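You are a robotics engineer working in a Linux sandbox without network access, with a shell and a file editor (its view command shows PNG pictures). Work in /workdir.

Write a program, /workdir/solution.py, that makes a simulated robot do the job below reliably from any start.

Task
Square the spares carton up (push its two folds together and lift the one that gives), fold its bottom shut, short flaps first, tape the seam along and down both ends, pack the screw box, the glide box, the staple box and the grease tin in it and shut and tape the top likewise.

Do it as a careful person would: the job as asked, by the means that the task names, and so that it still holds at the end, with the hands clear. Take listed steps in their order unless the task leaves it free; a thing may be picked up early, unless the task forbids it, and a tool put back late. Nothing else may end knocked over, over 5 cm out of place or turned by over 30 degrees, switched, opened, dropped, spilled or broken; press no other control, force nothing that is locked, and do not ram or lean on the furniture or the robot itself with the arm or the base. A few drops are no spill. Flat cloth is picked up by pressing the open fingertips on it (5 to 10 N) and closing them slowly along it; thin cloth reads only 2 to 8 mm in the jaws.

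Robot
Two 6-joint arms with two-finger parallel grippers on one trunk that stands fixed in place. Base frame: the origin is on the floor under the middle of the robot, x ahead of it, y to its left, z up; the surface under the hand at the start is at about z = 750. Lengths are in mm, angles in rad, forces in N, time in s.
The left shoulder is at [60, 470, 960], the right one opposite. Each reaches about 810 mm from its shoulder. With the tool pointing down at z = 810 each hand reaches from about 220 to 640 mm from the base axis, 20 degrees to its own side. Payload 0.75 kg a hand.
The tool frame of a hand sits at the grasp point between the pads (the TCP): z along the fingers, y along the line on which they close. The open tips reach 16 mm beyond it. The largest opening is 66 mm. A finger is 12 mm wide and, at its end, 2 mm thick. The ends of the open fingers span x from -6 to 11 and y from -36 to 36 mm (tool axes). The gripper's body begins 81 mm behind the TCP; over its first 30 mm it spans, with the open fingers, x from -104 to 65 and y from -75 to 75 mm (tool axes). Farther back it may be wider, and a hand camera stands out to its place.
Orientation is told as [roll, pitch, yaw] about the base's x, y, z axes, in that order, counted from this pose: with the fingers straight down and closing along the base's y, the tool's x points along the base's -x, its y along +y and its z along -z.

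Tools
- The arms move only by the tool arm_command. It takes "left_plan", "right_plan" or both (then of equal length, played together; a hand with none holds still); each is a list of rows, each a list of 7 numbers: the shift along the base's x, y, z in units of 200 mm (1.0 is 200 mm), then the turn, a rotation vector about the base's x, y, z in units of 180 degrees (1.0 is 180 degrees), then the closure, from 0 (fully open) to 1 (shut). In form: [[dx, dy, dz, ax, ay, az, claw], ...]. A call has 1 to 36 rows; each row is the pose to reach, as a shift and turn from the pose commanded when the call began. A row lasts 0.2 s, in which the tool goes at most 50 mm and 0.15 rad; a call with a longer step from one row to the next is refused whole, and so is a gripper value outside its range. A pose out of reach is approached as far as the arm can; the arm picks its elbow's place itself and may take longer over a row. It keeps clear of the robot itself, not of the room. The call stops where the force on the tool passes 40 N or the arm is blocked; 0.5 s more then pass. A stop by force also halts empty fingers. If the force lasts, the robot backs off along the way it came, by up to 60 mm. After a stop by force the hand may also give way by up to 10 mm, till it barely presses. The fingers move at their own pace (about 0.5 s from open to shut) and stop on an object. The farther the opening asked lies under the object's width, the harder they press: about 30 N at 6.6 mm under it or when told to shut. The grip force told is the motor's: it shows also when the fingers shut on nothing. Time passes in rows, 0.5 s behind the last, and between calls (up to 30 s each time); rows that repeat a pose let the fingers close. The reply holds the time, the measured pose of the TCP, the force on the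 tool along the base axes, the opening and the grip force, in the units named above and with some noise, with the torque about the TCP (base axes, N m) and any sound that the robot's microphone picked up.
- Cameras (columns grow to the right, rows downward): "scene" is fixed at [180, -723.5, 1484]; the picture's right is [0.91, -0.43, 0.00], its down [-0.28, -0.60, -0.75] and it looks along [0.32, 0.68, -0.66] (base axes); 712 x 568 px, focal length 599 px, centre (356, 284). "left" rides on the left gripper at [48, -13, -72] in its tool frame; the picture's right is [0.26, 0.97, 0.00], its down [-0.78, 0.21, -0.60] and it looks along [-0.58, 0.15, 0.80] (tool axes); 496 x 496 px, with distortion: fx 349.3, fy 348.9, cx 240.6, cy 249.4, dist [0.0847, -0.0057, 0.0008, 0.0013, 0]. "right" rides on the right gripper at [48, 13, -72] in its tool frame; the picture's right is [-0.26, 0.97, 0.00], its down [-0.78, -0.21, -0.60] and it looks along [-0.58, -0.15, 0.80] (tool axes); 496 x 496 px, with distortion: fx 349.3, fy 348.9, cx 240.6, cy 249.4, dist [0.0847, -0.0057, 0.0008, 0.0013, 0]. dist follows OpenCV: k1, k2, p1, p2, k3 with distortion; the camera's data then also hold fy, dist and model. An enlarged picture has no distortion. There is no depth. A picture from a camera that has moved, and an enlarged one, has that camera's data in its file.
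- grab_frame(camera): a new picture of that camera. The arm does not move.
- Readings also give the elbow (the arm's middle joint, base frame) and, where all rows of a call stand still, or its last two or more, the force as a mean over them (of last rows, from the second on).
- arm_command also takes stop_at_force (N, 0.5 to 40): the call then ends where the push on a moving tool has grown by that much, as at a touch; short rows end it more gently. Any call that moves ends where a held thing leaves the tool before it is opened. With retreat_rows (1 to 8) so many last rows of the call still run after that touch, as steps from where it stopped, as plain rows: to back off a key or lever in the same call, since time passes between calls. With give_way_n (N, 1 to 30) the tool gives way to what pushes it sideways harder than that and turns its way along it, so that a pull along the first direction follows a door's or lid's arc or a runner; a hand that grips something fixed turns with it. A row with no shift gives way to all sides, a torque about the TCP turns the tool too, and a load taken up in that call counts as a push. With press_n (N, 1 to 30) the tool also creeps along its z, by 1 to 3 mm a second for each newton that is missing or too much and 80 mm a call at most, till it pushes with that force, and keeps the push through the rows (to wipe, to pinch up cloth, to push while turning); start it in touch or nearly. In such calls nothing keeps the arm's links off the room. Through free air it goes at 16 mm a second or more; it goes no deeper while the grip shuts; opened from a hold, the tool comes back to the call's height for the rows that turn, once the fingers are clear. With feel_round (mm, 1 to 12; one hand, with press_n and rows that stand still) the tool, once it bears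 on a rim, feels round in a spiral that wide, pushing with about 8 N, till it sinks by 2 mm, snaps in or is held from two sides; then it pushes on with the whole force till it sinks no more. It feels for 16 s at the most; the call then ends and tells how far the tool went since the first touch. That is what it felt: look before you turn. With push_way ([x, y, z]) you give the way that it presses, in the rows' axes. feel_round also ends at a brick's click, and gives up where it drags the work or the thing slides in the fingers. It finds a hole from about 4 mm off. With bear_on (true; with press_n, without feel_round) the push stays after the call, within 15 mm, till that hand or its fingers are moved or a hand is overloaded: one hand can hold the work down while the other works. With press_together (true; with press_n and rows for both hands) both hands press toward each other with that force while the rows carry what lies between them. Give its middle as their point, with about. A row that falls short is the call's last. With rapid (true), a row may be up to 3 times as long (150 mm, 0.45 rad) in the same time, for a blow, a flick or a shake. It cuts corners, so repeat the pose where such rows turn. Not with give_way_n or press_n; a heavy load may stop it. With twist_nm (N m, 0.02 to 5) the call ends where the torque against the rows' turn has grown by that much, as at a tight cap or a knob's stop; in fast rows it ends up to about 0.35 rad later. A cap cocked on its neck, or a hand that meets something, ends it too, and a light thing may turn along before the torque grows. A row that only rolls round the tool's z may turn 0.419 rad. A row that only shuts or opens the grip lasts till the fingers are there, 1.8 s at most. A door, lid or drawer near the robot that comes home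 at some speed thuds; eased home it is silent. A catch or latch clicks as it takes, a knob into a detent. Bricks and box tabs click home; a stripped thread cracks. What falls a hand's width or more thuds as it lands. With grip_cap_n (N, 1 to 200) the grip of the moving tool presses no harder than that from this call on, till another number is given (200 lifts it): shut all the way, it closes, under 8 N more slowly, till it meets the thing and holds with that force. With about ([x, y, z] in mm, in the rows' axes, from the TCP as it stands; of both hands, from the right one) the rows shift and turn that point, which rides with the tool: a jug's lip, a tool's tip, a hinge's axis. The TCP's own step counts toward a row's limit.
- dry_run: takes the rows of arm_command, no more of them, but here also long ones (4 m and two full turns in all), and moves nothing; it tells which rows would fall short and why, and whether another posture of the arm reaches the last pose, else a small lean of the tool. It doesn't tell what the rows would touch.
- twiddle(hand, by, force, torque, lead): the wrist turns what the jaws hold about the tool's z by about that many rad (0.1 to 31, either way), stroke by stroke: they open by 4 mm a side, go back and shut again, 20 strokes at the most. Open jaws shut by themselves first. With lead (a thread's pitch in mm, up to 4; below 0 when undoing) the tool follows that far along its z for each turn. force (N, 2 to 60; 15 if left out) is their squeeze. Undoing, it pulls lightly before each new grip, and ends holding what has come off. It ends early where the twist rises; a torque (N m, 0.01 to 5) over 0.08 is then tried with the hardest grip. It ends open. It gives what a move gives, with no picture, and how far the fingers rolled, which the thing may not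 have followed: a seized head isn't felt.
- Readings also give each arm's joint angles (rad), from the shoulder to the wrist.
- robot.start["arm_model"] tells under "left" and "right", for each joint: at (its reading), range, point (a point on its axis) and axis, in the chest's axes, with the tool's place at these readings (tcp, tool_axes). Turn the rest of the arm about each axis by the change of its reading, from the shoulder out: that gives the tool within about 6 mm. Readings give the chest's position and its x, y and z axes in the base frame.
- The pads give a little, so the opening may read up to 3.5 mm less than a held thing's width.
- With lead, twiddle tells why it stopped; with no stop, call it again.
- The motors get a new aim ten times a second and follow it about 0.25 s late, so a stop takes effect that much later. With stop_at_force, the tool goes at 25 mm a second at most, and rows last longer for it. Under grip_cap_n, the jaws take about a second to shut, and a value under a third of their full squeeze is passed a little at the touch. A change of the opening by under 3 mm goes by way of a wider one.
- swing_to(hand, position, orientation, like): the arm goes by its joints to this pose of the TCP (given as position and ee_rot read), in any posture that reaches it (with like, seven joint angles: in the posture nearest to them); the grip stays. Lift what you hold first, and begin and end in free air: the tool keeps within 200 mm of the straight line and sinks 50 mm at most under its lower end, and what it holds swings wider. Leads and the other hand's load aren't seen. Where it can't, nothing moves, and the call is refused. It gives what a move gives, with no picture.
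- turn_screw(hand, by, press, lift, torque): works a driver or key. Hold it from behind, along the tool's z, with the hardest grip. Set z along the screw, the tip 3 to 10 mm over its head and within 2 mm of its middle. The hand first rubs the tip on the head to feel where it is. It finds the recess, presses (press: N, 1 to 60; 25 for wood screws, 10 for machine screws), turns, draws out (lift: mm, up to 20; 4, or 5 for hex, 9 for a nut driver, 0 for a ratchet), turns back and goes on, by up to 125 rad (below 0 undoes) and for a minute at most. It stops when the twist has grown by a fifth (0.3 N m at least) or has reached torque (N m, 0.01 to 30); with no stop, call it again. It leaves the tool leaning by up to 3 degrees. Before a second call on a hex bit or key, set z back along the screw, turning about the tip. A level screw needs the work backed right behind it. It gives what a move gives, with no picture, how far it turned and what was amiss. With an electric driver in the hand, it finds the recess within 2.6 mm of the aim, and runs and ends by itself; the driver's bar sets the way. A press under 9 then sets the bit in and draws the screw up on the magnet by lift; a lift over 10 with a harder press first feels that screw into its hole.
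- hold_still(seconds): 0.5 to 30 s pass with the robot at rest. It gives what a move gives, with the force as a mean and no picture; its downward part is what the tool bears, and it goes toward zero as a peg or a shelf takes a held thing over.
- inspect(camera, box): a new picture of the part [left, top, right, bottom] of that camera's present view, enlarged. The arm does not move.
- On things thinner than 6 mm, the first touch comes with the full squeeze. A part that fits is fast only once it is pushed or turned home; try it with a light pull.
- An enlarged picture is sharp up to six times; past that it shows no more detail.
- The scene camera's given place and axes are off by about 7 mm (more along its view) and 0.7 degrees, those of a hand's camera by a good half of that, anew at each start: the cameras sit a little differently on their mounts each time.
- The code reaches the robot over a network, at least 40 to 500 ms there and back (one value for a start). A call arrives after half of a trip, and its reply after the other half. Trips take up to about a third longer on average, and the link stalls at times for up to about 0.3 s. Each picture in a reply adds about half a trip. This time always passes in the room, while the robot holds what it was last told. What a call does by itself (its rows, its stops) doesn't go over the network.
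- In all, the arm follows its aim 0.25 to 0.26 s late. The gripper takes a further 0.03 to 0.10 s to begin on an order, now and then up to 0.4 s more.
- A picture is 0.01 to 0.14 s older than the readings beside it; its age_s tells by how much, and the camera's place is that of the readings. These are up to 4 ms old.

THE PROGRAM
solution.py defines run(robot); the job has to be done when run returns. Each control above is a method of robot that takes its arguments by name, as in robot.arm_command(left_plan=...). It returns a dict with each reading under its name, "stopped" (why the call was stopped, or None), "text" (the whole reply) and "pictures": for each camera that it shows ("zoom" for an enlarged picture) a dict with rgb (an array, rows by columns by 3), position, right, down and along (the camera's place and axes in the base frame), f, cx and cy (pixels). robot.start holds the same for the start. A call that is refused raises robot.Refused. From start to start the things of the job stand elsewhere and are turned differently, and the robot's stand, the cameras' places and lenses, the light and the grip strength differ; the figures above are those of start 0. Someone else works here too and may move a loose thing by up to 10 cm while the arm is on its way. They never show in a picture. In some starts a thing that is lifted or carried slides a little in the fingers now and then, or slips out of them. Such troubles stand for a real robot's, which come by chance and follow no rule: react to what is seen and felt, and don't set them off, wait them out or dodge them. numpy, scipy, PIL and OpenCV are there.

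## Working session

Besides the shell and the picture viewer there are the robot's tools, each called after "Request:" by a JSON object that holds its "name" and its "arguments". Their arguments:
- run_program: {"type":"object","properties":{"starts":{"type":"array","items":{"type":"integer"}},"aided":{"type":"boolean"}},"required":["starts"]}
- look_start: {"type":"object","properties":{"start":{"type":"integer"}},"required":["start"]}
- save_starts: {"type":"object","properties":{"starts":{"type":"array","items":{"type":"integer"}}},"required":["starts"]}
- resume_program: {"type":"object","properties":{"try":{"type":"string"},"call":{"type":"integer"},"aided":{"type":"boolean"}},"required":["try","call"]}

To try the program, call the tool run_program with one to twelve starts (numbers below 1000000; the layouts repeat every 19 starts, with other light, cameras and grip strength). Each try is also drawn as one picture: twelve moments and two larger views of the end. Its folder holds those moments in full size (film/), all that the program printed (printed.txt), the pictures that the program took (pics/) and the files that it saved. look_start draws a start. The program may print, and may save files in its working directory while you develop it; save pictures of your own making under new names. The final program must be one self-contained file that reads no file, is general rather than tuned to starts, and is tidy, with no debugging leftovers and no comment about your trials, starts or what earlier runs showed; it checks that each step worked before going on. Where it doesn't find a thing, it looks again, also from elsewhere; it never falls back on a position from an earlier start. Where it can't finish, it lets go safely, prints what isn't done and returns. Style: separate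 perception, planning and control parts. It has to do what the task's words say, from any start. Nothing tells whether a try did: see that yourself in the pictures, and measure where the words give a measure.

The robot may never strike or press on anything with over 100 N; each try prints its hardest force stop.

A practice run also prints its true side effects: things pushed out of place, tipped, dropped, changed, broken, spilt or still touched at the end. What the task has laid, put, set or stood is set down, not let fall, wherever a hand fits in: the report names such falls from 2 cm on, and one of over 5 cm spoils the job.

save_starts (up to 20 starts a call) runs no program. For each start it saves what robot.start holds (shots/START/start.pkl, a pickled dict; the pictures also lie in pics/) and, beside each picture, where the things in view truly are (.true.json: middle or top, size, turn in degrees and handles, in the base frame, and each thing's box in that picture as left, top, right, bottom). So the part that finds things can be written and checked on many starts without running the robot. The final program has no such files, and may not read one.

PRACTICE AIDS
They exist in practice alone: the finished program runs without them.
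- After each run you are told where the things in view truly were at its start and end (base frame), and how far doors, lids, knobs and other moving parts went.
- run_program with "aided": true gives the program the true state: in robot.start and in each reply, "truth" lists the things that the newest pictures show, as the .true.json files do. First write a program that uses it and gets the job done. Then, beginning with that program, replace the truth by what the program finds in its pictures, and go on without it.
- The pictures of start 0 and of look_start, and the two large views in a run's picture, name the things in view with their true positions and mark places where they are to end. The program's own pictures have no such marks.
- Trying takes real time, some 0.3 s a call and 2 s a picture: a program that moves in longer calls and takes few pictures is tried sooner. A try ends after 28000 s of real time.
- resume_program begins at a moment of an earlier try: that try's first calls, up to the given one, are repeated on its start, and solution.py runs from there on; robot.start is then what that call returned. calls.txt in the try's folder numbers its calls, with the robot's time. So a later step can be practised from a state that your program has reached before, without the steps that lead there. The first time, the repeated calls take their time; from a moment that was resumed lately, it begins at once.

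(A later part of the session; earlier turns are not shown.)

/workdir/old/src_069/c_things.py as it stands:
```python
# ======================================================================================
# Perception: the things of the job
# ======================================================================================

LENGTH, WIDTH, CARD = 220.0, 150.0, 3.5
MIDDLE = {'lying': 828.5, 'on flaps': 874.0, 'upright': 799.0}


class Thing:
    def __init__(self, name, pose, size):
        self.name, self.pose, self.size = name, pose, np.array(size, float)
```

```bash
            drag(self.arms, self.height, self.carton.pose, goals[0])
        else:
            way = Carrying(self.carton, goals, self.obstacles())
            self.hoped = [self.carton.moved(way.goal)]
            carry(self.arms, self.height, way)

    def splay(self, count):
        self.hoped = [self.carton.with_flaps(0, 0, -19, -19)]
        splay_long_flaps(self.arms, self.height, self.carton, 40 + 4 * count)

    def fold(self, _):
        """The long flaps follow only once the short ones are seen to be in."""
        packed, long = bool(self.packed), self.carton.flaps[2:]
        shorts_first = long.max() < 15
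        if shorts_first:
            height, self.hoped = self.height, [self.carton.with_flaps(a, b, *long) for a, b in ((88, 88), (88, 40), (40, 88))]
            fold_short_flaps(self.arms, height, self.carton.pose, packed)
            self.carton = self.eyes.find(self.hoped, height, 430, 52, **({'right': 30} if packed else {'left': 0, 'right': 30}))
            if self.carton.flaps[packed:2].min() < 70:
                raise Trouble('a short flap has not stayed in')
        self.hoped = [self.carton.with_flaps(70 if packed else 88, 88, 47, 47)]
        fold_long_flaps(self.arms, self.height, self.carton, packed and shorts_first)

    def tape(self, count):
        arms, eyes = self.arms, self.eyes
        self.gun = eyes.find([self.gun], self.height, 360, 66, right=0)
        if count == 0 or not self.gun_home:
            self.gun_home = gun_to_take(self.gun.frame, arms.calibration)
        arms.travel(self.height, right=gun_to_take(self.gun.frame, arms.calibration) @ gun_grip(8) + 55 * Z, hold=1)
        self.held, self.hold = None, GUN_HOLD
        take_gun(arms, gun_to_take(eyes.confirm(self.gun, 'right').frame, arms.calibration))
        strip = Strip(self.carton.pose, self.hold)
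        arms.travel(self.height, right=strip.hand(*strip.ABOVE), hold=1)
        strip.hold = self.hold = eyes.hold_on_gun(self.height)
        arms.travel(self.height, right=strip.hand(*strip.NEAR[0]))
        self.hoped = [self.carton.with_flaps(90, 90, 90, 90)]
        hold_down(arms, self.height, finger(strip.box, 'left', (25, 0, strip.TOP), 44), 0, 16)
        strip.box = eyes.confirm(self.hoped[0], 'left').pose
        lay_strip(arms, strip)
        arms.move(arms.pose('left') + 100 * Z, arms.pose('right') + 130 * Z)
        arms.move(arms.command('left') + vec(-30, 130, 70), strip.hand(*strip.ABOVE), claw={'left': 0})
        put_gun(arms, self.height, self.gun_home, self.hold)

    def take(self, side, item, hold):
        self.arms.travel(self.height, **{side: item.pose @ hold + 45 * Z}, hold=1)
        item = self.eyes.confirm(item, side)
        self.held = item.name, hold
        take_item(self.arms, side, item, hold)

    def leave_on_stand(self, side, name, hold):
        hand = on_stand(name, side).pose @ hold
        self.arms.travel(self.height, **{side: hand + 50 * Z})
        self.items[name] = on_stand(name, 'right')
        set_down(self.arms, side, hand, hand + 30 * Z)
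        release(self.arms, side, hand + 60 * Z, hand + vec(100, -250 * END[side], 160))

    def pack(self, name):
        """The left hand brings the item to the stand between the arms, and the right one from there into the carton."""
        arms, box = self.arms, self.carton.pose
        if self.items[name].state[2] < STAND_TOP - 30:
            item, hold = pick(self.see_item(self.items[name], 'left'), self.obstacles(but=name))
            self.take('left', item, hold)
            self.leave_on_stand('left', name, hold)
        item, goal = self.see_item(self.items[name], 'right'), in_carton(name, box)
        item.state[3] = -90 + wrap(item.state[3] + 90, 180) * (not item.round)
        hold = item_grip(item, STACKS[name][2])
        self.take('right', item, hold)
        hand, room = goal.pose @ hold, 14 * box.R[:, 0]
        above = lifted(hand + room, self.height, arms.load['right'])
        arms.travel(self.height, right=above)
        if set_down(arms, 'right', hand, above.toward(hand + room, 0.4), hand + room + 35 * Z) > 14:
            raise Trouble(f'the {name} has caught on something')
        release(arms, 'right', hand + 30 * Z, above)
        if not top_shows(goal, [arms.look('right')]):
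            print(f'The {name} is not plainly seen in the carton.')
        self.packed.append(name)


def run(robot):
    Job(robot).run()
E
python3 - <<'E'
p=open('/workdir/src/f_plan.py').read()
p=p.replace('''    def resting_places(self, z):
        return [level(self.work_x, y, z, yaw) for yaw in (-70, -88) for y in (-140, -170, -200)]
''','''    def resting_places(self, z, lying):
        """Where a roll may end: turned toward the work place, unless another roll follows."""
        return [level(self.work_x, y, z, yaw) for yaw in ((-88, -70) if lying else (-70, -88)) for y in (-140, -170, -200)]
''')
p=p.replace("        goal, *slants = min(costs, key=costs.get)","        self.goal, *slants = min(costs, key=costs.get)").replace("self.end = self.rolled(goal, 1)","self.end = self.rolled(self.goal, 1)")
p=p.replace('''    def rolled(self, pose, share):''','''    @staticmethod
    def holds(carton, left, right):
        """Whether the fingertips are as far apart as the end walls."""
        return abs((right @ Clasp.EDGE - left @ Clasp.EDGE) @ carton.R[:, 0] - LENGTH - 2 * CARD) < 16

    def rolled(self, pose, share):''')
open('/workdir/src/f_plan.py','w').write(p)
E
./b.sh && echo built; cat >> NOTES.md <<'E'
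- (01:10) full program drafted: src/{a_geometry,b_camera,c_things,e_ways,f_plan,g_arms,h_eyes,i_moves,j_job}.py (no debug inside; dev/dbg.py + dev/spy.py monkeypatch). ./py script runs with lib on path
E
```

```text
built
```

```bash
cd /workdir; ls; wc -l src/*.py; cat b.sh; cat dev/dbg.py
```

```text
__pycache__
an
b.sh
dev
l.sh
lib.py
off.py
old
ortho.py
pics
py
runs
sheet.py
shots
solution.py
src
start0
v.sh
view
  170 src/a_geometry.py
  217 src/b_camera.py
  289 src/c_things.py
   48 src/e_ways.py
  279 src/f_plan.py
  151 src/g_arms.py
   57 src/h_eyes.py
  216 src/i_moves.py
  211 src/j_job.py
 1638 total
#!/bin/bash
cd /workdir; cat src/*.py dev/dbg.py "$@" > solution.py; python3 -m py_compile solution.py
import pickle
LOG = open('log.txt', 'w')
def log(*a):
    print(*a, file=LOG, flush=True)
def r1(v):
    return np.round(np.asarray(v, float), 1).tolist()
def r0(v):
    return ','.join('%d' % round(x) for x in v)
def force(A, s): return np.array(A.last.get(s + '_mean force', A.last[s + '_ft_force']))
def note(A, tag, sides=SIDES):
    s = '%s t=%.0f' % (tag, A.last['t'])
    for h in sides:
        m, c = A.pose(h), A.command(h)
        s += ' | %s p=%s e=%s a=%.1f F=%s o=%.1f' % (h[0], r0(m.p), r0(m.p - c.p), np.degrees(m.gap(c)[1]), r0(force(A, h)), A.opening(h))
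    log(s)
TRUTH = {}
class Ear:
    A = None; calls = 0
    def __init__(self, robot):
        self.r = robot; self.start = dict(robot.start); self.Refused = robot.Refused; Ear.E = self
        Ear.take(robot.start)
        if 'left_position' not in self.start: self.start.update(robot.hold_still(seconds=.5))
        if any(s not in self.start.get('pictures', {}) for s in SIDES):
            self.start['pictures'] = {s: robot.grab_frame(camera=s)['pictures'][s] for s in SIDES}
        pickle.dump(self.start, open('start.pkl', 'wb'))
    @staticmethod
    def take(r): TRUTH.update({t['name'].replace('spares carton ', ''): t for t in r.get('truth', [])})
    def __getattr__(self, name):
        f = getattr(self.r, name)
        def call(**k):
            out = Ear.last = f(**k); Ear.take(out); Ear.calls += 1
            rec = {a: b for a, b in out.items() if a != 'text'}
            if 'pictures' in rec: rec['pictures'] = {n: {**p, 'rgb': cv2.imencode('.png', p['rgb'])[1]} for n, p in rec['pictures'].items()}
            with open('rec.pkl', 'ab') as fh:
                pickle.dump((name, k, rec, {s: (c.p, c.R) for s, c in Ear.A.sent.items()}, Ear.A.calibration.errors), fh)
            for l in out['text'].split('\n'):
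                if l.startswith('heard'): log('      ~', '%.1f' % out['t'], l)
            if out.get('stopped'): log('      ! stopped', '%.1f' % out['t'], str(out['stopped'])[:120])
            for key in out:
                if 'out of reach' in key: log('      ! ', key, str(out[key])[:100])
            return out
        return call
def scene(tag=''):
    scene.n = getattr(scene, 'n', 0) + 1
    cv2.imwrite('v%02d_%s.jpg' % (scene.n, tag), Ear.E.grab_frame(camera='scene')['pictures']['scene']['rgb'][:, :, ::-1], [1, 92])
```

```bash
cd /workdir; cat src/a_geometry.py src/b_camera.py
```

```text
import copy
import math
from types import SimpleNamespace

import cv2
import numpy as np
from scipy.spatial.transform import Rotation

# ======================================================================================
# Geometry. Lengths are in mm; angles are in degrees, but for joints and rotation vectors.
# ======================================================================================

X, Y, Z = np.eye(3)
TABLE = 750.0
TOOL_DOWN = np.diag([-1.0, 1.0, -1.0])
SIDES = ('left', 'right')
END = {'left': -1, 'right': 1}


class Trouble(Exception):
    """A step has not worked."""


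class Slip(Trouble):
    """A held thing has left the fingers."""


def vec(*values):
    return np.array(values, float)


def unit(v):
    return np.asarray(v, float) / np.linalg.norm(v, axis=-1, keepdims=True)


def sin(degrees):
    return math.sin(math.radians(degrees))


def cos(degrees):
    return math.cos(math.radians(degrees))


def bearing(v):
    return math.degrees(math.atan2(v[1], v[0]))


def wrap(angle, period=360):
    return (angle + period / 2) % period - period / 2


def spin(vector):
    return cv2.Rodrigues(np.asarray(vector, float))[0]


def turn(axis, degrees):
    return spin(unit(axis) * math.radians(degrees))


def rotvec(R):
    return Rotation.from_matrix(R).as_rotvec()


def aim(z, y):
    """Tool axes with the fingers along z that close as nearly along y as they can."""
    z = unit(z)
    x = unit(np.cross(y, z))
    return np.column_stack([x, np.cross(z, x), z])


class Pose:
    def __init__(self, p=(0, 0, 0), R=np.eye(3)):
        self.p, self.R = np.array(p, float), np.array(R, float)

    def __matmul__(self, other):
        if isinstance(other, Pose):
            return Pose(self.p + self.R @ other.p, self.R @ other.R)
        return np.asarray(other, float) @ self.R.T + self.p

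    def __add__(self, shift):
        return Pose(self.p + shift, self.R)

    def __sub__(self, shift):
        return Pose(self.p - shift, self.R)

    @property
    def yaw(self):
        return bearing(self.R[:, 0])

    def inv(self):
        return Pose(-self.R.T @ self.p, self.R.T)

    def turned(self, axis, degrees, about):
        Q = turn(axis, degrees)
        return Pose(about + Q @ (self.p - about), Q @ self.R)

    def toward(self, other, share):
        return Pose(self.p + share * (other.p - self.p), spin(share * rotvec(other.R @ self.R.T)) @ self.R)

    def gap(self, other):
        return np.linalg.norm(other.p - self.p), np.linalg.norm(rotvec(other.R @ self.R.T))


def level(x, y, z, yaw):
    return Pose((x, y, z), turn(Z, yaw))


def tool_with(spot, at, R):
    """The tool pose with axes R that has this spot of the tool at this place."""
    return Pose(at - R @ np.asarray(spot, float), R)


# ======================================================================================
# Arm model
# ======================================================================================

SHOULDER = {'left': vec(60, 470, 960), 'right': vec(60, -470, 960)}
UPPER_ARM, FOREARM, HAND = math.hypot(59.5, 300), 300.0, 199.7
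STIFFNESS = vec(72, 480, 420, 36, 75, 12)
JOINT_RANGE = np.array([[-3.05, 3.05], [-1.815, 1.22], [0.035, 3.1], [-3.05, 3.05], [-1.83, 2.2], [-3.05, 3.05]])


def forward(side, q):
    m = END[side]
    upper = spin(m * q[0] * Z) @ spin(q[1] * Y)
    fore = upper @ spin((q[2] - math.pi / 2) * Y)
    L = fore @ spin(m * q[3] * X) @ spin(q[4] * Y) @ spin(m * q[5] * X)
    wrist = SHOULDER[side] + upper @ vec(59.5, 0, 300) + FOREARM * fore[:, 0]
    return Pose(wrist + HAND * L[:, 0], np.column_stack([-L[:, 2], L[:, 1], L[:, 0]]))


def stretch(side, pose):
    return np.linalg.norm(pose.p - HAND * pose.R[:, 2] - SHOULDER[side])


def within_reach(side, pose, most=603.0):
    arm = pose.p - HAND * pose.R[:, 2] - SHOULDER[side]
    return pose - arm * max(0, 1 - most / np.linalg.norm(arm))


def posture(side, pose, flipped=False):
    """The joint angles, elbow up, that come nearest to this pose; a flipped wrist is bent the other way."""
    w = within_reach(side, pose).p - HAND * pose.R[:, 2] - SHOULDER[side]
    d = np.linalg.norm(w)
    waist, rise = math.atan2(w[1], w[0]), math.asin(w[2] / d)
    upper = rise + math.acos((UPPER_ARM ** 2 + d * d - FOREARM ** 2) / (2 * UPPER_ARM * d))
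    fore = math.acos((FOREARM ** 2 + d * d - UPPER_ARM ** 2) / (2 * FOREARM * d)) - rise
    lean = math.atan2(300, 59.5) - upper
    W = (spin(waist * Z) @ spin(fore * Y)).T @ np.column_stack([pose.R[:, 2], pose.R[:, 1], -pose.R[:, 0]])
    s, m = -1 if flipped else 1, END[side]
    roll, pitch = math.atan2(s * W[1, 0], -s * W[2, 0]), s * math.acos(np.clip(W[0, 0], -1, 1))
    return vec(m * waist, lean, fore - lean + math.pi / 2, m * roll, pitch, m * math.atan2(s * W[0, 1], s * W[0, 2]))


def leeway(side, pose, flipped=False):
    """How far, in rad, this pose is from a joint's stop, a straight wrist and a straight elbow."""
    q = posture(side, pose, flipped)
    stops = np.min(np.minimum(q - JOINT_RANGE[:, 0], JOINT_RANGE[:, 1] - q))
    return min(stops, abs(q[4]) - 0.1, (603 - stretch(side, pose)) / 100)


def pushing(side, pose, force, spot=(0, 0, 0)):
    """The command under which the soft arm, held at this pose, pushes with this force at this spot of the tool."""
    q = posture(side, pose)
    at = forward(side, q) @ spot
    torque = vec(*((forward(side, q + 1e-4 * e) @ spot - at) @ force / 0.1 for e in np.eye(6)))
    q = q + torque / STIFFNESS
    return forward(side, np.r_[q[0], min(q[1], JOINT_RANGE[1, 1]), max(q[2], 0.3), q[3:]])


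# ======================================================================================
# Perception: cameras and their calibration
# ======================================================================================

# For each colour: its hue, by how much that may differ, and its least saturation.
COLOURS = {'card': (33, 11, 0.27), 'orange': (32, 9, 0.56), 'red': (3, 11, 0.33),
           'yellow': (46, 8, 0.38), 'green': (133, 30, 0.24), 'blue': (217, 16, 0.32)}
FINGER_SHAPE = np.array([(x, y, z) for xs, ys, z in (((-4, 10), (-1, 3), 17), ((-23, 30), (-1, 22), -55)) for x in xs for y in ys], float)


def read_pose(reply, side):
    R = Rotation.from_euler('xyz', reply[side + '_ee_rot']).as_matrix() @ TOOL_DOWN
    return Pose(reply[side + '_position'], R)


def joint_angles(reply, side):
    return np.delete(np.array(reply[side + '_joint angles'], float), 2)


def camera_pose(data):
    """A camera's pose: x right, y down, z along the view."""
    return Pose(data['position'], Rotation.from_matrix(np.column_stack([data['right'], data['down'], data['along']])).as_matrix())


def sample(image, pixels):
    """The image's values at these places, and 0 outside it."""
    places = np.nan_to_num(pixels, nan=-9.0).clip(-9, 9999).astype(np.float32).reshape(-1, 2)
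    places = np.resize(places, (len(places) // 1024 + 1, 1024, 2))
    return cv2.remap(image, places, None, cv2.INTER_LINEAR).ravel()[:pixels.size // 2].reshape(pixels.shape[:-1])


def fill(image, corners, value=1):
    cv2.fillConvexPoly(image, np.round(8 * cv2.convexHull(corners.clip(-3e3, 3e3).astype(np.float32))).astype(np.int32), value, shift=3)


def robust_step(slope, gaps, trust, scale, prior, offset, rounds=5):
    """The step that closes most of the gaps, for a state that lies off its prior guess; and how sure the result is."""
    step = 0 * offset
    for _ in range(rounds):
        weighted = slope.T * trust / (scale ** 2 + 4 * (gaps - slope @ step) ** 2)
        sureness = weighted @ slope + prior
        step = np.linalg.solve(sureness, weighted @ gaps - prior @ offset)
    return step, sureness


class Picture:
    """A hand camera's picture without its distortion. Clear marks where neither a finger nor the frame is."""

    def __init__(self, data, side, joints, opening):
        self.side, self.joints, self.opening = side, joints, opening
        self.focal, self.centre = vec(data['f'], data.get('fy', data['f'])), vec(data['cx'], data['cy']) - 0.5
        lens = np.array([[self.focal[0], 0, self.centre[0]], [0, self.focal[1], self.centre[1]], [0, 0, 1]])
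        dist = np.array(data['dist'] if data.get('dist') is not None else np.zeros(5), float)
        self.rgb = cv2.undistort(np.ascontiguousarray(data['rgb'][:, :, :3]), lens, dist)
        self.framed = cv2.undistort(np.ones(self.rgb.shape[:2], np.float32), lens, dist) > 0.99
        self.eye = self.clear = None
        self.cast, self.paints = np.ones(3, np.float32), {}

    def place(self, hand, eye, cast):
        self.eye, self.cast, self.paints = eye, cast, {}
        clear = self.framed.astype(np.uint8)
        for way in (-1, 1):
            fill(clear, self.project(hand @ ((FINGER_SHAPE + (0, self.opening / 2, 0)) * (1, way, 1)), nearest=3), 0)
        self.clear = cv2.erode(clear, np.ones((7, 7), np.uint8), borderValue=0).astype(np.float32)

    def project(self, points, nearest=None):
        """Pixel places of points in the base frame; NaN for those behind the camera, unless they are to count as nearest."""
        q = (np.asarray(points, float) - self.eye.p) @ self.eye.R
        depth = np.maximum(q[..., 2:], nearest) if nearest else np.where(q[..., 2:] > 10, q[..., 2:], np.nan)
        return q[..., :2] / depth * self.focal + self.centre

    def sight(self, pixels):
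        """Directions through these pixels, in the camera's axes."""
        return unit(np.c_[(pixels - self.centre) / self.focal, np.ones(len(pixels))])

    def paint(self, colour):
        """How surely each pixel has this colour, or lies on a label within it, and how much of the colour it has."""
        if colour not in self.paints:
            rgb = cv2.GaussianBlur(self.rgb.astype(np.float32), (0, 0), 0.6) / self.cast
            hue, saturation, value = cv2.split(cv2.cvtColor(rgb, cv2.COLOR_RGB2HSV))
            wanted, leeway_of_hue, least = COLOURS[colour]
            amount = saturation * value
            right_hue = np.clip(1.5 - np.abs(wrap(hue - wanted)) / (leeway_of_hue + 70 / (amount + 4)), 0, 0.7) / 0.7
            sure = right_hue * np.clip(0.5 + (saturation - least) / 0.12, 0, 1) * np.clip(amount / 4 - 1, 0, 1)
            if colour != 'card':
                patches = cv2.morphologyEx((sure > 0.2).astype(np.uint8), cv2.MORPH_CLOSE, np.ones((5, 5), np.uint8))
                cv2.drawContours(patches, cv2.findContours(patches, cv2.RETR_EXTERNAL, cv2.CHAIN_APPROX_SIMPLE)[0], -1, 1, cv2.FILLED)
                sure = np.maximum(sure, cv2.erode(patches, np.ones((3, 3), np.uint8)))
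            self.paints[colour] = sure.astype(np.float32), (amount * right_hue).astype(np.float32)
        return self.paints[colour]


class Calibration:
    """For each arm: the zero errors of its joints, how its shoulder and its camera sit, and that camera's colour cast."""

    SPREAD = np.tile(np.r_[np.radians([1.2, 0.35, 0.35, 3, 2, 4]), 3, 3, 8, np.radians([0.4] * 3), 3, 3, 3, np.radians([0.3, 0.3])], 2)

    def __init__(self, start):
        self.mount = {side: read_pose(start, side).inv() @ camera_pose(start['pictures'][side]) for side in SIDES}
        self.cast = {side: np.ones(3, np.float32) for side in SIDES}
        self.zero, self.camera, self.shoulder = {}, {}, {}
        self.sureness = np.eye(len(self.SPREAD))
        self.assume(0 * self.SPREAD)

    def assume(self, errors):
        """Takes these errors, which count in spreads."""
        self.errors = errors
        for side, e in zip(SIDES, (errors * self.SPREAD).reshape(2, -1)):
            self.zero[side], self.camera[side] = e[:6], self.mount[side] @ Pose(e[6:9], spin(e[9:12]))
            self.shoulder[side] = Pose(SHOULDER[side] + e[12:15], spin([*e[15:], 0])) @ Pose(-SHOULDER[side])

    def hand(self, side, joints):
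        return self.shoulder[side] @ forward(side, joints + self.zero[side])

    def readings(self, side, pose, flipped):
        return wrap(posture(side, self.shoulder[side].inv() @ pose, flipped) - self.zero[side], 2 * math.pi)

    def eye(self, picture):
        return self.hand(picture.side, picture.joints) @ self.camera[picture.side]

    def place(self, picture):
        picture.place(self.hand(picture.side, picture.joints), self.eye(picture), self.cast[picture.side])
        return picture

    @staticmethod
    def _features(picture):
        grey = cv2.cvtColor(picture.rgb, cv2.COLOR_RGB2GRAY)
        grey = (255 * (grey / 255.0) ** 0.7).astype(np.uint8)
        spots, looks = cv2.SIFT_create(2500, contrastThreshold=0.015).detectAndCompute(grey, picture.clear.astype(np.uint8))
        if looks is None or len(spots) < 2:
            return np.zeros((2, 3)) + Z, np.zeros((2, 128), np.float32)
        return picture.sight(np.array([s.pt for s in spots]) - 0.25), np.sqrt(looks / looks.sum(1, keepdims=True))

    @staticmethod
    def _skew(base, u, v):
        """The angle by which two rays from the ends of a base line miss each other."""
        spread = np.sum(np.cross(base, u) ** 2 + np.cross(base, v) ** 2, -1)
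        return np.sum(base * np.cross(u, v), -1) / np.sqrt(spread + 1e-9)

    def _match(self, first, second, features_1, features_2):
        likeness = features_1[1] @ features_2[1].T
        best, back = likeness.argmax(1), likeness.argmax(0)
        distance = np.sqrt(np.maximum(2 + 2 * np.partition(-likeness, 1, axis=1)[:, :2], 0))
        sure = np.flatnonzero((back[best] == np.arange(len(best))) & (distance[:, 0] < 0.78 * distance[:, 1]))
        u, v = features_1[0][sure], features_2[0][best[sure]]
        skew = self._skew(second.eye.p - first.eye.p, u @ first.eye.R.T, v @ second.eye.R.T)
        near = (np.abs(skew) < 0.1) & (np.linalg.norm(u - v, axis=1) > 0.01)
        u, v = u[near], v[near]
        if len(u) >= 12:
            _, fits = cv2.findEssentialMat(u[:, :2] / u[:, 2:], v[:, :2] / v[:, 2:], np.eye(3), cv2.RANSAC, 0.99, 0.004, 300)
            if fits is not None and fits.sum() >= 10:
                keep = np.flatnonzero(fits)
                keep = keep[::len(keep) // 60 + 1]
                return u[keep], v[keep]
        return u[:0], v[:0]

    def _balance(self, pictures):
        """Takes the dull, dark parts of the pictures for grey."""
        for side in SIDES:
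            pixels = np.concatenate([p.rgb[::4, ::4].reshape(-1, 3) for p in pictures if p.side == side]).astype(np.float32)
            grey = pixels[(np.ptp(pixels, axis=1) < 0.22 * pixels.max(1)) & (np.abs(pixels[:, 1] - 65) < 40)].mean(0)
            self.cast[side] = grey / grey[1]

    def fit(self, pictures):
        """Fits the errors to what the pictures have in common."""
        features = [self._features(p) for p in pictures]
        pairs = [(i, j, *self._match(pictures[i], pictures[j], features[i], features[j]))
                 for i in range(len(pictures)) for j in range(i) if pictures[i].eye.gap(pictures[j].eye)[0] > 25]
        first, second = (np.concatenate([np.full(len(p[2]), p[k]) for p in pairs]) for k in (0, 1))
        u, v = (np.concatenate([p[k] for p in pairs]) for k in (2, 3))

        def misses(x):
            self.assume(x)
            eyes = [self.eye(p) for p in pictures]
            place, axes = np.array([e.p for e in eyes]), np.array([e.R for e in eyes])
            return 350 * self._skew(place[second] - place[first], np.einsum('nij,nj->ni', axes[first], u),
                                    np.einsum('nij,nj->ni', axes[second], v))

        x, unity = 0 * self.SPREAD, np.eye(len(self.SPREAD))
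        for scale in np.r_[np.geomspace(12, 0.5, 10), [0.5] * 3]:
            miss = misses(x)
            slope = np.column_stack([(misses(x + 1e-4 * e) - miss) / 1e-4 for e in unity])
            step, self.sureness = robust_step(slope, -miss, 1, 2 * scale, unity, x, 1)
            x = x + step
        self.assume(x)
        self._balance(pictures)
        for picture in pictures:
            self.place(picture)

    def anchor(self, shape, pictures):
        """Corrects the errors till this shape, of known size and height, fits all pictures alike."""
        parts, errors, n = shape.parts(), self.errors, len(self.errors)
        outlines = [Outline(parts, picture) for picture in pictures]
        gaps, plain = np.concatenate([outline.edges(parts, 6) for outline in outlines], axis=1)

        def places(x):
            self.assume(errors + x[:n])
            moved = shape.like(shape.state + x[n:] * shape.spread).parts()
            for picture in pictures:
                picture.eye = self.eye(picture)
            return np.concatenate([outline.across(moved) for outline in outlines])

        prior = np.eye(n + len(shape.spread))
        here = places(0 * prior[0])
        slope = np.column_stack([(places(1e-3 * e) - here) / 1e-3 for e in prior])
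        prior[:n, :n] = self.sureness
        places(robust_step(slope, gaps, plain, 2.0, prior, 0 * prior[0])[0])
        for picture in pictures:
            self.place(picture)

    @property
    def doubt(self):
        """How unsure the hands' places remain, in mm."""
        doubts = (np.sqrt(np.diag(np.linalg.inv(self.sureness))) * self.SPREAD).reshape(2, -1)
        return np.linalg.norm(doubts[:, :5] * [500, 500, 350, 200, 200], axis=1).max()
```

```bash
cd /workdir; cat src/c_things.py
```

```text
# ======================================================================================
# Perception: the shapes of the things, as convex parts of one colour each
# ======================================================================================

LENGTH, WIDTH, CARD = 220.0, 150.0, 3.5
ITEMS = {'glide box': ('green', (70, 52, 55)), 'screw box': ('blue', (75, 50, 35)),
         'staple box': ('yellow', (80, 45, 28)), 'grease tin': ('red', (52, 52, 40))}


def block(size, middle=(0, 0, 0)):
    return np.array([(x, y, z) for x in (-0.5, 0.5) for y in (-0.5, 0.5) for z in (-0.5, 0.5)]) * size + middle


def drum(radius, height, middle=(0, 0, 0)):
    return np.array([(radius * cos(a), radius * sin(a), z) for a in range(0, 360, 15) for z in (-height / 2, height / 2)]) + middle


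class Shape:
    """A thing's state holds x, y, the height of what it rests on, its yaw, and what else may change about it.

    Spread tells how far each of these may be from what was guessed, and turns how it may stand if it has been moved.
    Match is the share of its outline that was seen; it counts as found from the first mark on, and surely so from the second."""

    spread, turns, marks = vec(30, 30, 1.5, 15), range(-40, 41, 10), (0.55, 0.75)
    match = doubt = 0.0

    def __init__(self, *state):
        self.state = vec(*state)

    def like(self, state):
        other = copy.copy(self)
        other.state = np.array(state, float)
        return other

    def moved(self, pose):
        return self.like([*pose.p[:2], self.state[2], pose.yaw, *self.state[4:]])

    @property
    def pose(self):
        return level(*self.state[:2], self.state[2] + self.size[2] / 2, self.state[3])


class Item(Shape):
    marks = (0.42, 0.6)

    def __init__(self, name, x, y, floor, yaw=0):
        super().__init__(x, y, floor, yaw)
        self.name, self.round = name, name == 'grease tin'
        self.colour, self.size = ITEMS[name][0], vec(*ITEMS[name][1])
        self.turns = [0] if self.round else range(-90, 90, 15)

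    def parts(self):
        return [(self.colour, self.pose @ (drum(self.size[0] / 2, self.size[2]) if self.round else block(self.size)))]


class Carton(Shape):
    """The carton, with x along its seam toward the right hand. Where it lies, its upper flaps are those near the robot.

    Its state goes on with the angle between its walls, and those by which the left, right, far and near upper flaps
    are folded in. The lower flaps are all open or all shut."""

    name, colour = 'carton', 'card'

    def __init__(self, x, y, yaw, lying, lower_shut, corner=90, flaps=(0, 0, 0, 0)):
        super().__init__(x, y, TABLE, yaw, corner, *flaps)
        self.lying, self.lower_shut = lying, lower_shut

    @property
    def corner(self):
        return self.state[4]

    @property
    def flaps(self):
        return self.state[5:]

    @property
    def spread(self):
        flat = self.corner < 10
        return vec(30, 30, 0.3 if flat else 1, 15, 1 if flat or self.lower_shut else 6, *[0.3 if flat else 1 if flap > 80 else 8 for flap in self.flaps])

    @property
    def size(self):
        return vec(LENGTH + 2 * CARD, WIDTH + 2 * CARD, WIDTH * sin(self.corner) + 2 * CARD if self.lying else 99.5 if self.lower_shut else 250)

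    @property
    def top(self):
        return max(part[:, 2].max() for _, part in self.parts())

    def with_flaps(self, *flaps):
        return self.like([*self.state[:5], *flaps])

    def opened(self, corner):
        """The lying carton with its walls at this angle, and the lowest one where it is."""
        middle = self.pose @ vec(WIDTH / 2 * (cos(corner) - cos(self.corner)), 0, 0)
        return Carton(*middle[:2], self.state[3], True, False, corner)

    def rolled(self):
        """The carton after its near side has been rolled to the top."""
        if self.lying:
            return Carton(*self.state[[0, 1, 3]], False, self.lower_shut, self.corner)
        return Carton(*self.state[[0, 1, 3]], True, self.flaps.min() > 70)

    def parts(self):
        pose, side = self.pose @ Pose(R=turn(X, 90 * self.lying)), vec(cos(self.corner), sin(self.corner), 0)
        walls = [(-LENGTH / 2 * X, side), (LENGTH / 2 * X, -side), (WIDTH / 2 * side, X), (-WIDTH / 2 * side, -X)]
        parts = []
        for (middle, along), flap, (width, hinge, length) in zip(walls, self.flaps, [(WIDTH, 44.5, 75)] * 2 + [(LENGTH, 48, 77)] * 2):
            wall = pose @ level(*middle, bearing(along)) @ Pose((0, CARD / 2, 0))
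            parts.append(wall @ block((width, CARD, 2 * hinge)))
            for up, angle in ((1, flap), (-1, 90 * self.lower_shut)):
                parts.append(wall @ Pose((0, 0, up * hinge), turn(X, up * angle)) @ block((width - 3, CARD, length), (0, 0, up * length / 2)))
        return [('card', part) for part in parts]


class Gun(Shape):
    """The tape gun on its side; its place is that of its roll. Its own frame lies in the roller, with x toward the nose."""

    name, colour = 'tape gun', 'orange'
    ROLL = vec(-105.5, 58, 0)
    PARTS = [('orange', drum(55, 48, ROLL)), ('red', block((125, 22, 32), (-232.5, 33, 0)))]
    size = vec(110, 110, 58)

    @property
    def frame(self):
        return self.pose @ Pose(-self.ROLL)

    def parts(self):
        return [(colour, self.frame @ part) for colour, part in self.PARTS]


class HeldGun(Gun):
    """The gun in a hand; its state is the shift and the turn (in degrees) by which it differs from the hold it should have."""

    spread, marks = vec(6, 1.5, 4, 3, 4, 2), (0.35, 0.6)

    def __init__(self, hand, hold):
        super().__init__(*np.zeros(6))
        self.hand, self.usual = hand, hold

    @property
    def hold(self):
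        return Pose(self.usual.p + self.state[:3], spin(np.radians(self.state[3:])) @ self.usual.R)

    @property
    def frame(self):
        return self.hand @ self.hold.inv()


# ======================================================================================
# Perception: fitting a shape's outline to the pictures
# ======================================================================================

class Outline:
    """Points on a shape's outline where a picture can show it, with the outward direction there."""

    def __init__(self, parts, picture, spacing=6.0):
        self.picture = picture
        covered, first, rows = np.zeros(picture.clear.shape, np.float32), 0, [np.zeros((0, 6))]
        for number, (_, corners) in enumerate(parts):
            pixels = picture.project(corners)
            if np.abs(pixels).max() < 3e3:
                fill(covered, pixels)
                ring = cv2.convexHull(pixels.astype(np.float32), returnPoints=False)[:, 0]
                lengths = np.linalg.norm(pixels[np.roll(ring, -1)] - pixels[ring], axis=1)
                run = np.arange(spacing / 2, lengths.sum(), spacing)
                edge = np.searchsorted(np.cumsum(lengths), run)
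                a, b, share = ring[edge], np.roll(ring, -1)[edge], 1 - (np.cumsum(lengths)[edge] - run) / lengths[edge]
                depths = (corners - picture.eye.p) @ picture.eye.R[:, 2]
                share = share * depths[a] / (share * depths[a] + (1 - share) * depths[b])
                rows.append(np.c_[a + first, b + first, share, unit(pixels[b] - pixels[a])[:, ::-1] * (1, -1), np.full(len(a), number)])
            first += len(corners)
        self.rows = np.concatenate(rows)
        pixels = picture.project(self.points(parts))
        self.rows = self.rows[(sample(covered, pixels + 2.5 * self.outward) < 0.3) & (sample(picture.clear, pixels) > 0.5)]
        self.colours = np.array([colour for colour, _ in parts])[self.rows[:, 5].astype(int)]

    @property
    def outward(self):
        return self.rows[:, 3:5]

    def points(self, parts):
        corners = np.concatenate([part for _, part in parts])
        a, b = corners[self.rows[:, 0].astype(int)], corners[self.rows[:, 1].astype(int)]
        return a + (b - a) * self.rows[:, 2:3]

    def across(self, parts):
        """Where the points lie along their outward directions."""
        return np.sum(self.picture.project(self.points(parts), nearest=10) * self.outward, 1)

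    def paint(self, pixels, kind=0):
        values = np.zeros(pixels.shape[:-1], np.float32)
        for colour in set(self.colours):
            values[self.colours == colour] = sample(self.picture.paint(colour)[kind], pixels[self.colours == colour])
        return values

    def edges(self, parts, reach):
        """How far outside each point its colour ends, in pixels, and how plainly."""
        steps, rows = np.arange(-reach - 4, reach + 5), np.arange(len(self.rows))
        pixels = self.picture.project(self.points(parts))[:, None] + steps[:, None] * self.outward[:, None]
        sure, amount, clear = self.paint(pixels), self.paint(pixels, 1), sample(self.picture.clear, pixels)
        drop = (np.maximum(sure[:, 1:-7], sure[:, 2:-6]) + sure[:, 3:-5]) / 2 - (sure[:, 6:-2] + sure[:, 7:-1] + sure[:, 8:]) / 3
        drop *= clear[:, 7:-1] * clear[:, 2:-6]
        best = np.argmax(drop - 0.3 * np.abs(steps[4:-4]) / reach, axis=1)
        near = best[:, None] + np.arange(1, 7)
        fall = np.maximum(amount[rows[:, None], near] - amount[rows[:, None], near + 1], 0) ** 2 + 1e-6
        return np.sum(fall * (steps[near] + 0.5), 1) / fall.sum(1), np.clip(2 * drop[rows, best] - 0.4, 0, 1)


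def refine(guess, pictures, reaches=(14, 10, 6, 4, 3, 3)):
    """The shape whose outline lies on the edges in the pictures."""
    shape, spread = guess, guess.spread
    unity = np.eye(len(spread))
    for reach in reaches:
        parts = shape.parts()
        outlines = [outline for outline in (Outline(parts, picture) for picture in pictures) if len(outline.rows) > 3]
        if not outlines:
            return guess
        gaps, plain = np.concatenate([outline.edges(parts, reach) for outline in outlines], axis=1)
        places = [np.concatenate([outline.across(moved) for outline in outlines])
                  for moved in [parts] + [shape.like(shape.state + 0.01 * spread * e).parts() for e in unity]]
        slope = (np.column_stack(places[1:]) - places[0][:, None]) / 0.01
        step, sureness = robust_step(slope, gaps, plain, 0.7 * reach, unity, (shape.state - guess.state) / spread)
        shape = shape.like(shape.state + step * spread)
    shape.match = np.sum(plain * (np.abs(gaps - slope @ step) < 2.2)) / (len(plain) + 3)
    shape.doubt = np.linalg.norm((np.sqrt(np.diag(np.linalg.inv(sureness))) * spread)[:2])
    return shape


def search(guess, pictures, turns, reach=36):
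    """The shape, shifted and turned, that has most of its colour inside its outline and least outside."""
    shifts = np.array([(x, y, 0) for x in range(-reach, reach + 1, 6) for y in range(-reach, reach + 1, 6)])
    best = (-np.inf, guess)
    for yaw in turns:
        shape = guess.like(guess.state + yaw * np.eye(len(guess.state))[3])
        parts, total, count = shape.parts(), 0, 10
        for outline in (Outline(parts, picture, 12.0) for picture in pictures):
            pixels = outline.picture.project(outline.points(parts)[:, None] + shifts)
            inner, outer = (outline.paint(pixels + k * outline.outward[:, None]) for k in (-3.0, 5.0))
            clear = sample(outline.picture.clear, pixels)
            total, count = total + np.sum(clear * (inner - outer), 0), count + clear.sum(0)
        score = total / count - 2e-4 * np.linalg.norm(shifts, axis=1)
        if score.max() > best[0]:
            best = (score.max(), shape.moved(shape.pose + shifts[score.argmax()]))
    return best[1]


def best_of(shapes):
    found = [shape for shape in shapes if shape.match > shape.marks[0] and shape.doubt < 4]
    return max(found, key=lambda shape: shape.match, default=None)


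def recognise(guesses, pictures):
    """The guess that the pictures bear out best: near its place, or else as far off as it may have been moved."""
    fits = [refine(search(guess, pictures, (0,) if len(guess.turns) == 1 else (0, -6, 6)), pictures) for guess in guesses]
    if max(fit.match for fit in fits) < guesses[0].marks[1]:
        fits += [refine(search(guess, pictures, guess.turns, 120), pictures) for guess in guesses]
    return best_of(fits)


def discover(shape, pictures):
    """The shape at the best of the places, within reach, round which the pictures show most of its colour."""
    grid = np.stack([*np.meshgrid(np.arange(180, 640, 5.0), np.arange(-750, 650, 5.0)), np.full((280, 92), shape.pose.p[2] + shape.size[2] / 2)], -1)
    total, seen = np.zeros(grid.shape[:2], np.float32), 0.3
    for picture in pictures:
        pixels = picture.project(grid)
        total, seen = total + sample(picture.paint(shape.colour)[0] * picture.clear, pixels), seen + sample(picture.clear, pixels)
    share = cv2.GaussianBlur(total / seen, (0, 0), shape.size[0] / 15)
    peaks = (share == cv2.dilate(share, np.ones((9, 9), np.uint8))) & (share > 0.08)
    places = grid[peaks][np.argsort(-share[peaks])][:4]
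    return best_of(refine(search(shape.moved(level(*place, shape.state[3])), pictures, shape.turns), pictures) for place in places)


def colour_share(colour, points, pictures):
    """The share of these points that show this colour, in the picture that shows most of them."""
    return max(np.mean(sample(picture.paint(colour)[0] * picture.clear, picture.project(points))) for picture in pictures)


def top_shows(item, pictures):
    points = item.pose @ (np.array([(x, y, 0.5) for x in (-0.3, 0, 0.3) for y in (-0.3, 0, 0.3)]) * item.size)
    return colour_share(item.colour, points, pictures) > 0.4


def tape_cover(carton, pictures):
    """How much of the seam, on both its sides, and of the upper part of each end wall shows tape."""
    seam = [(a, w, 51.5) for a in range(-100, 101, 10) for w in (-7, 7)]
    legs = [[(end * (LENGTH / 2 + CARD), w, z) for w in (-7, 0, 7) for z in (20, 26, 32, 38)] for end in (-1, 1)]
    return [colour_share('orange', carton.pose @ points, pictures) for points in (seam, *legs)]
```

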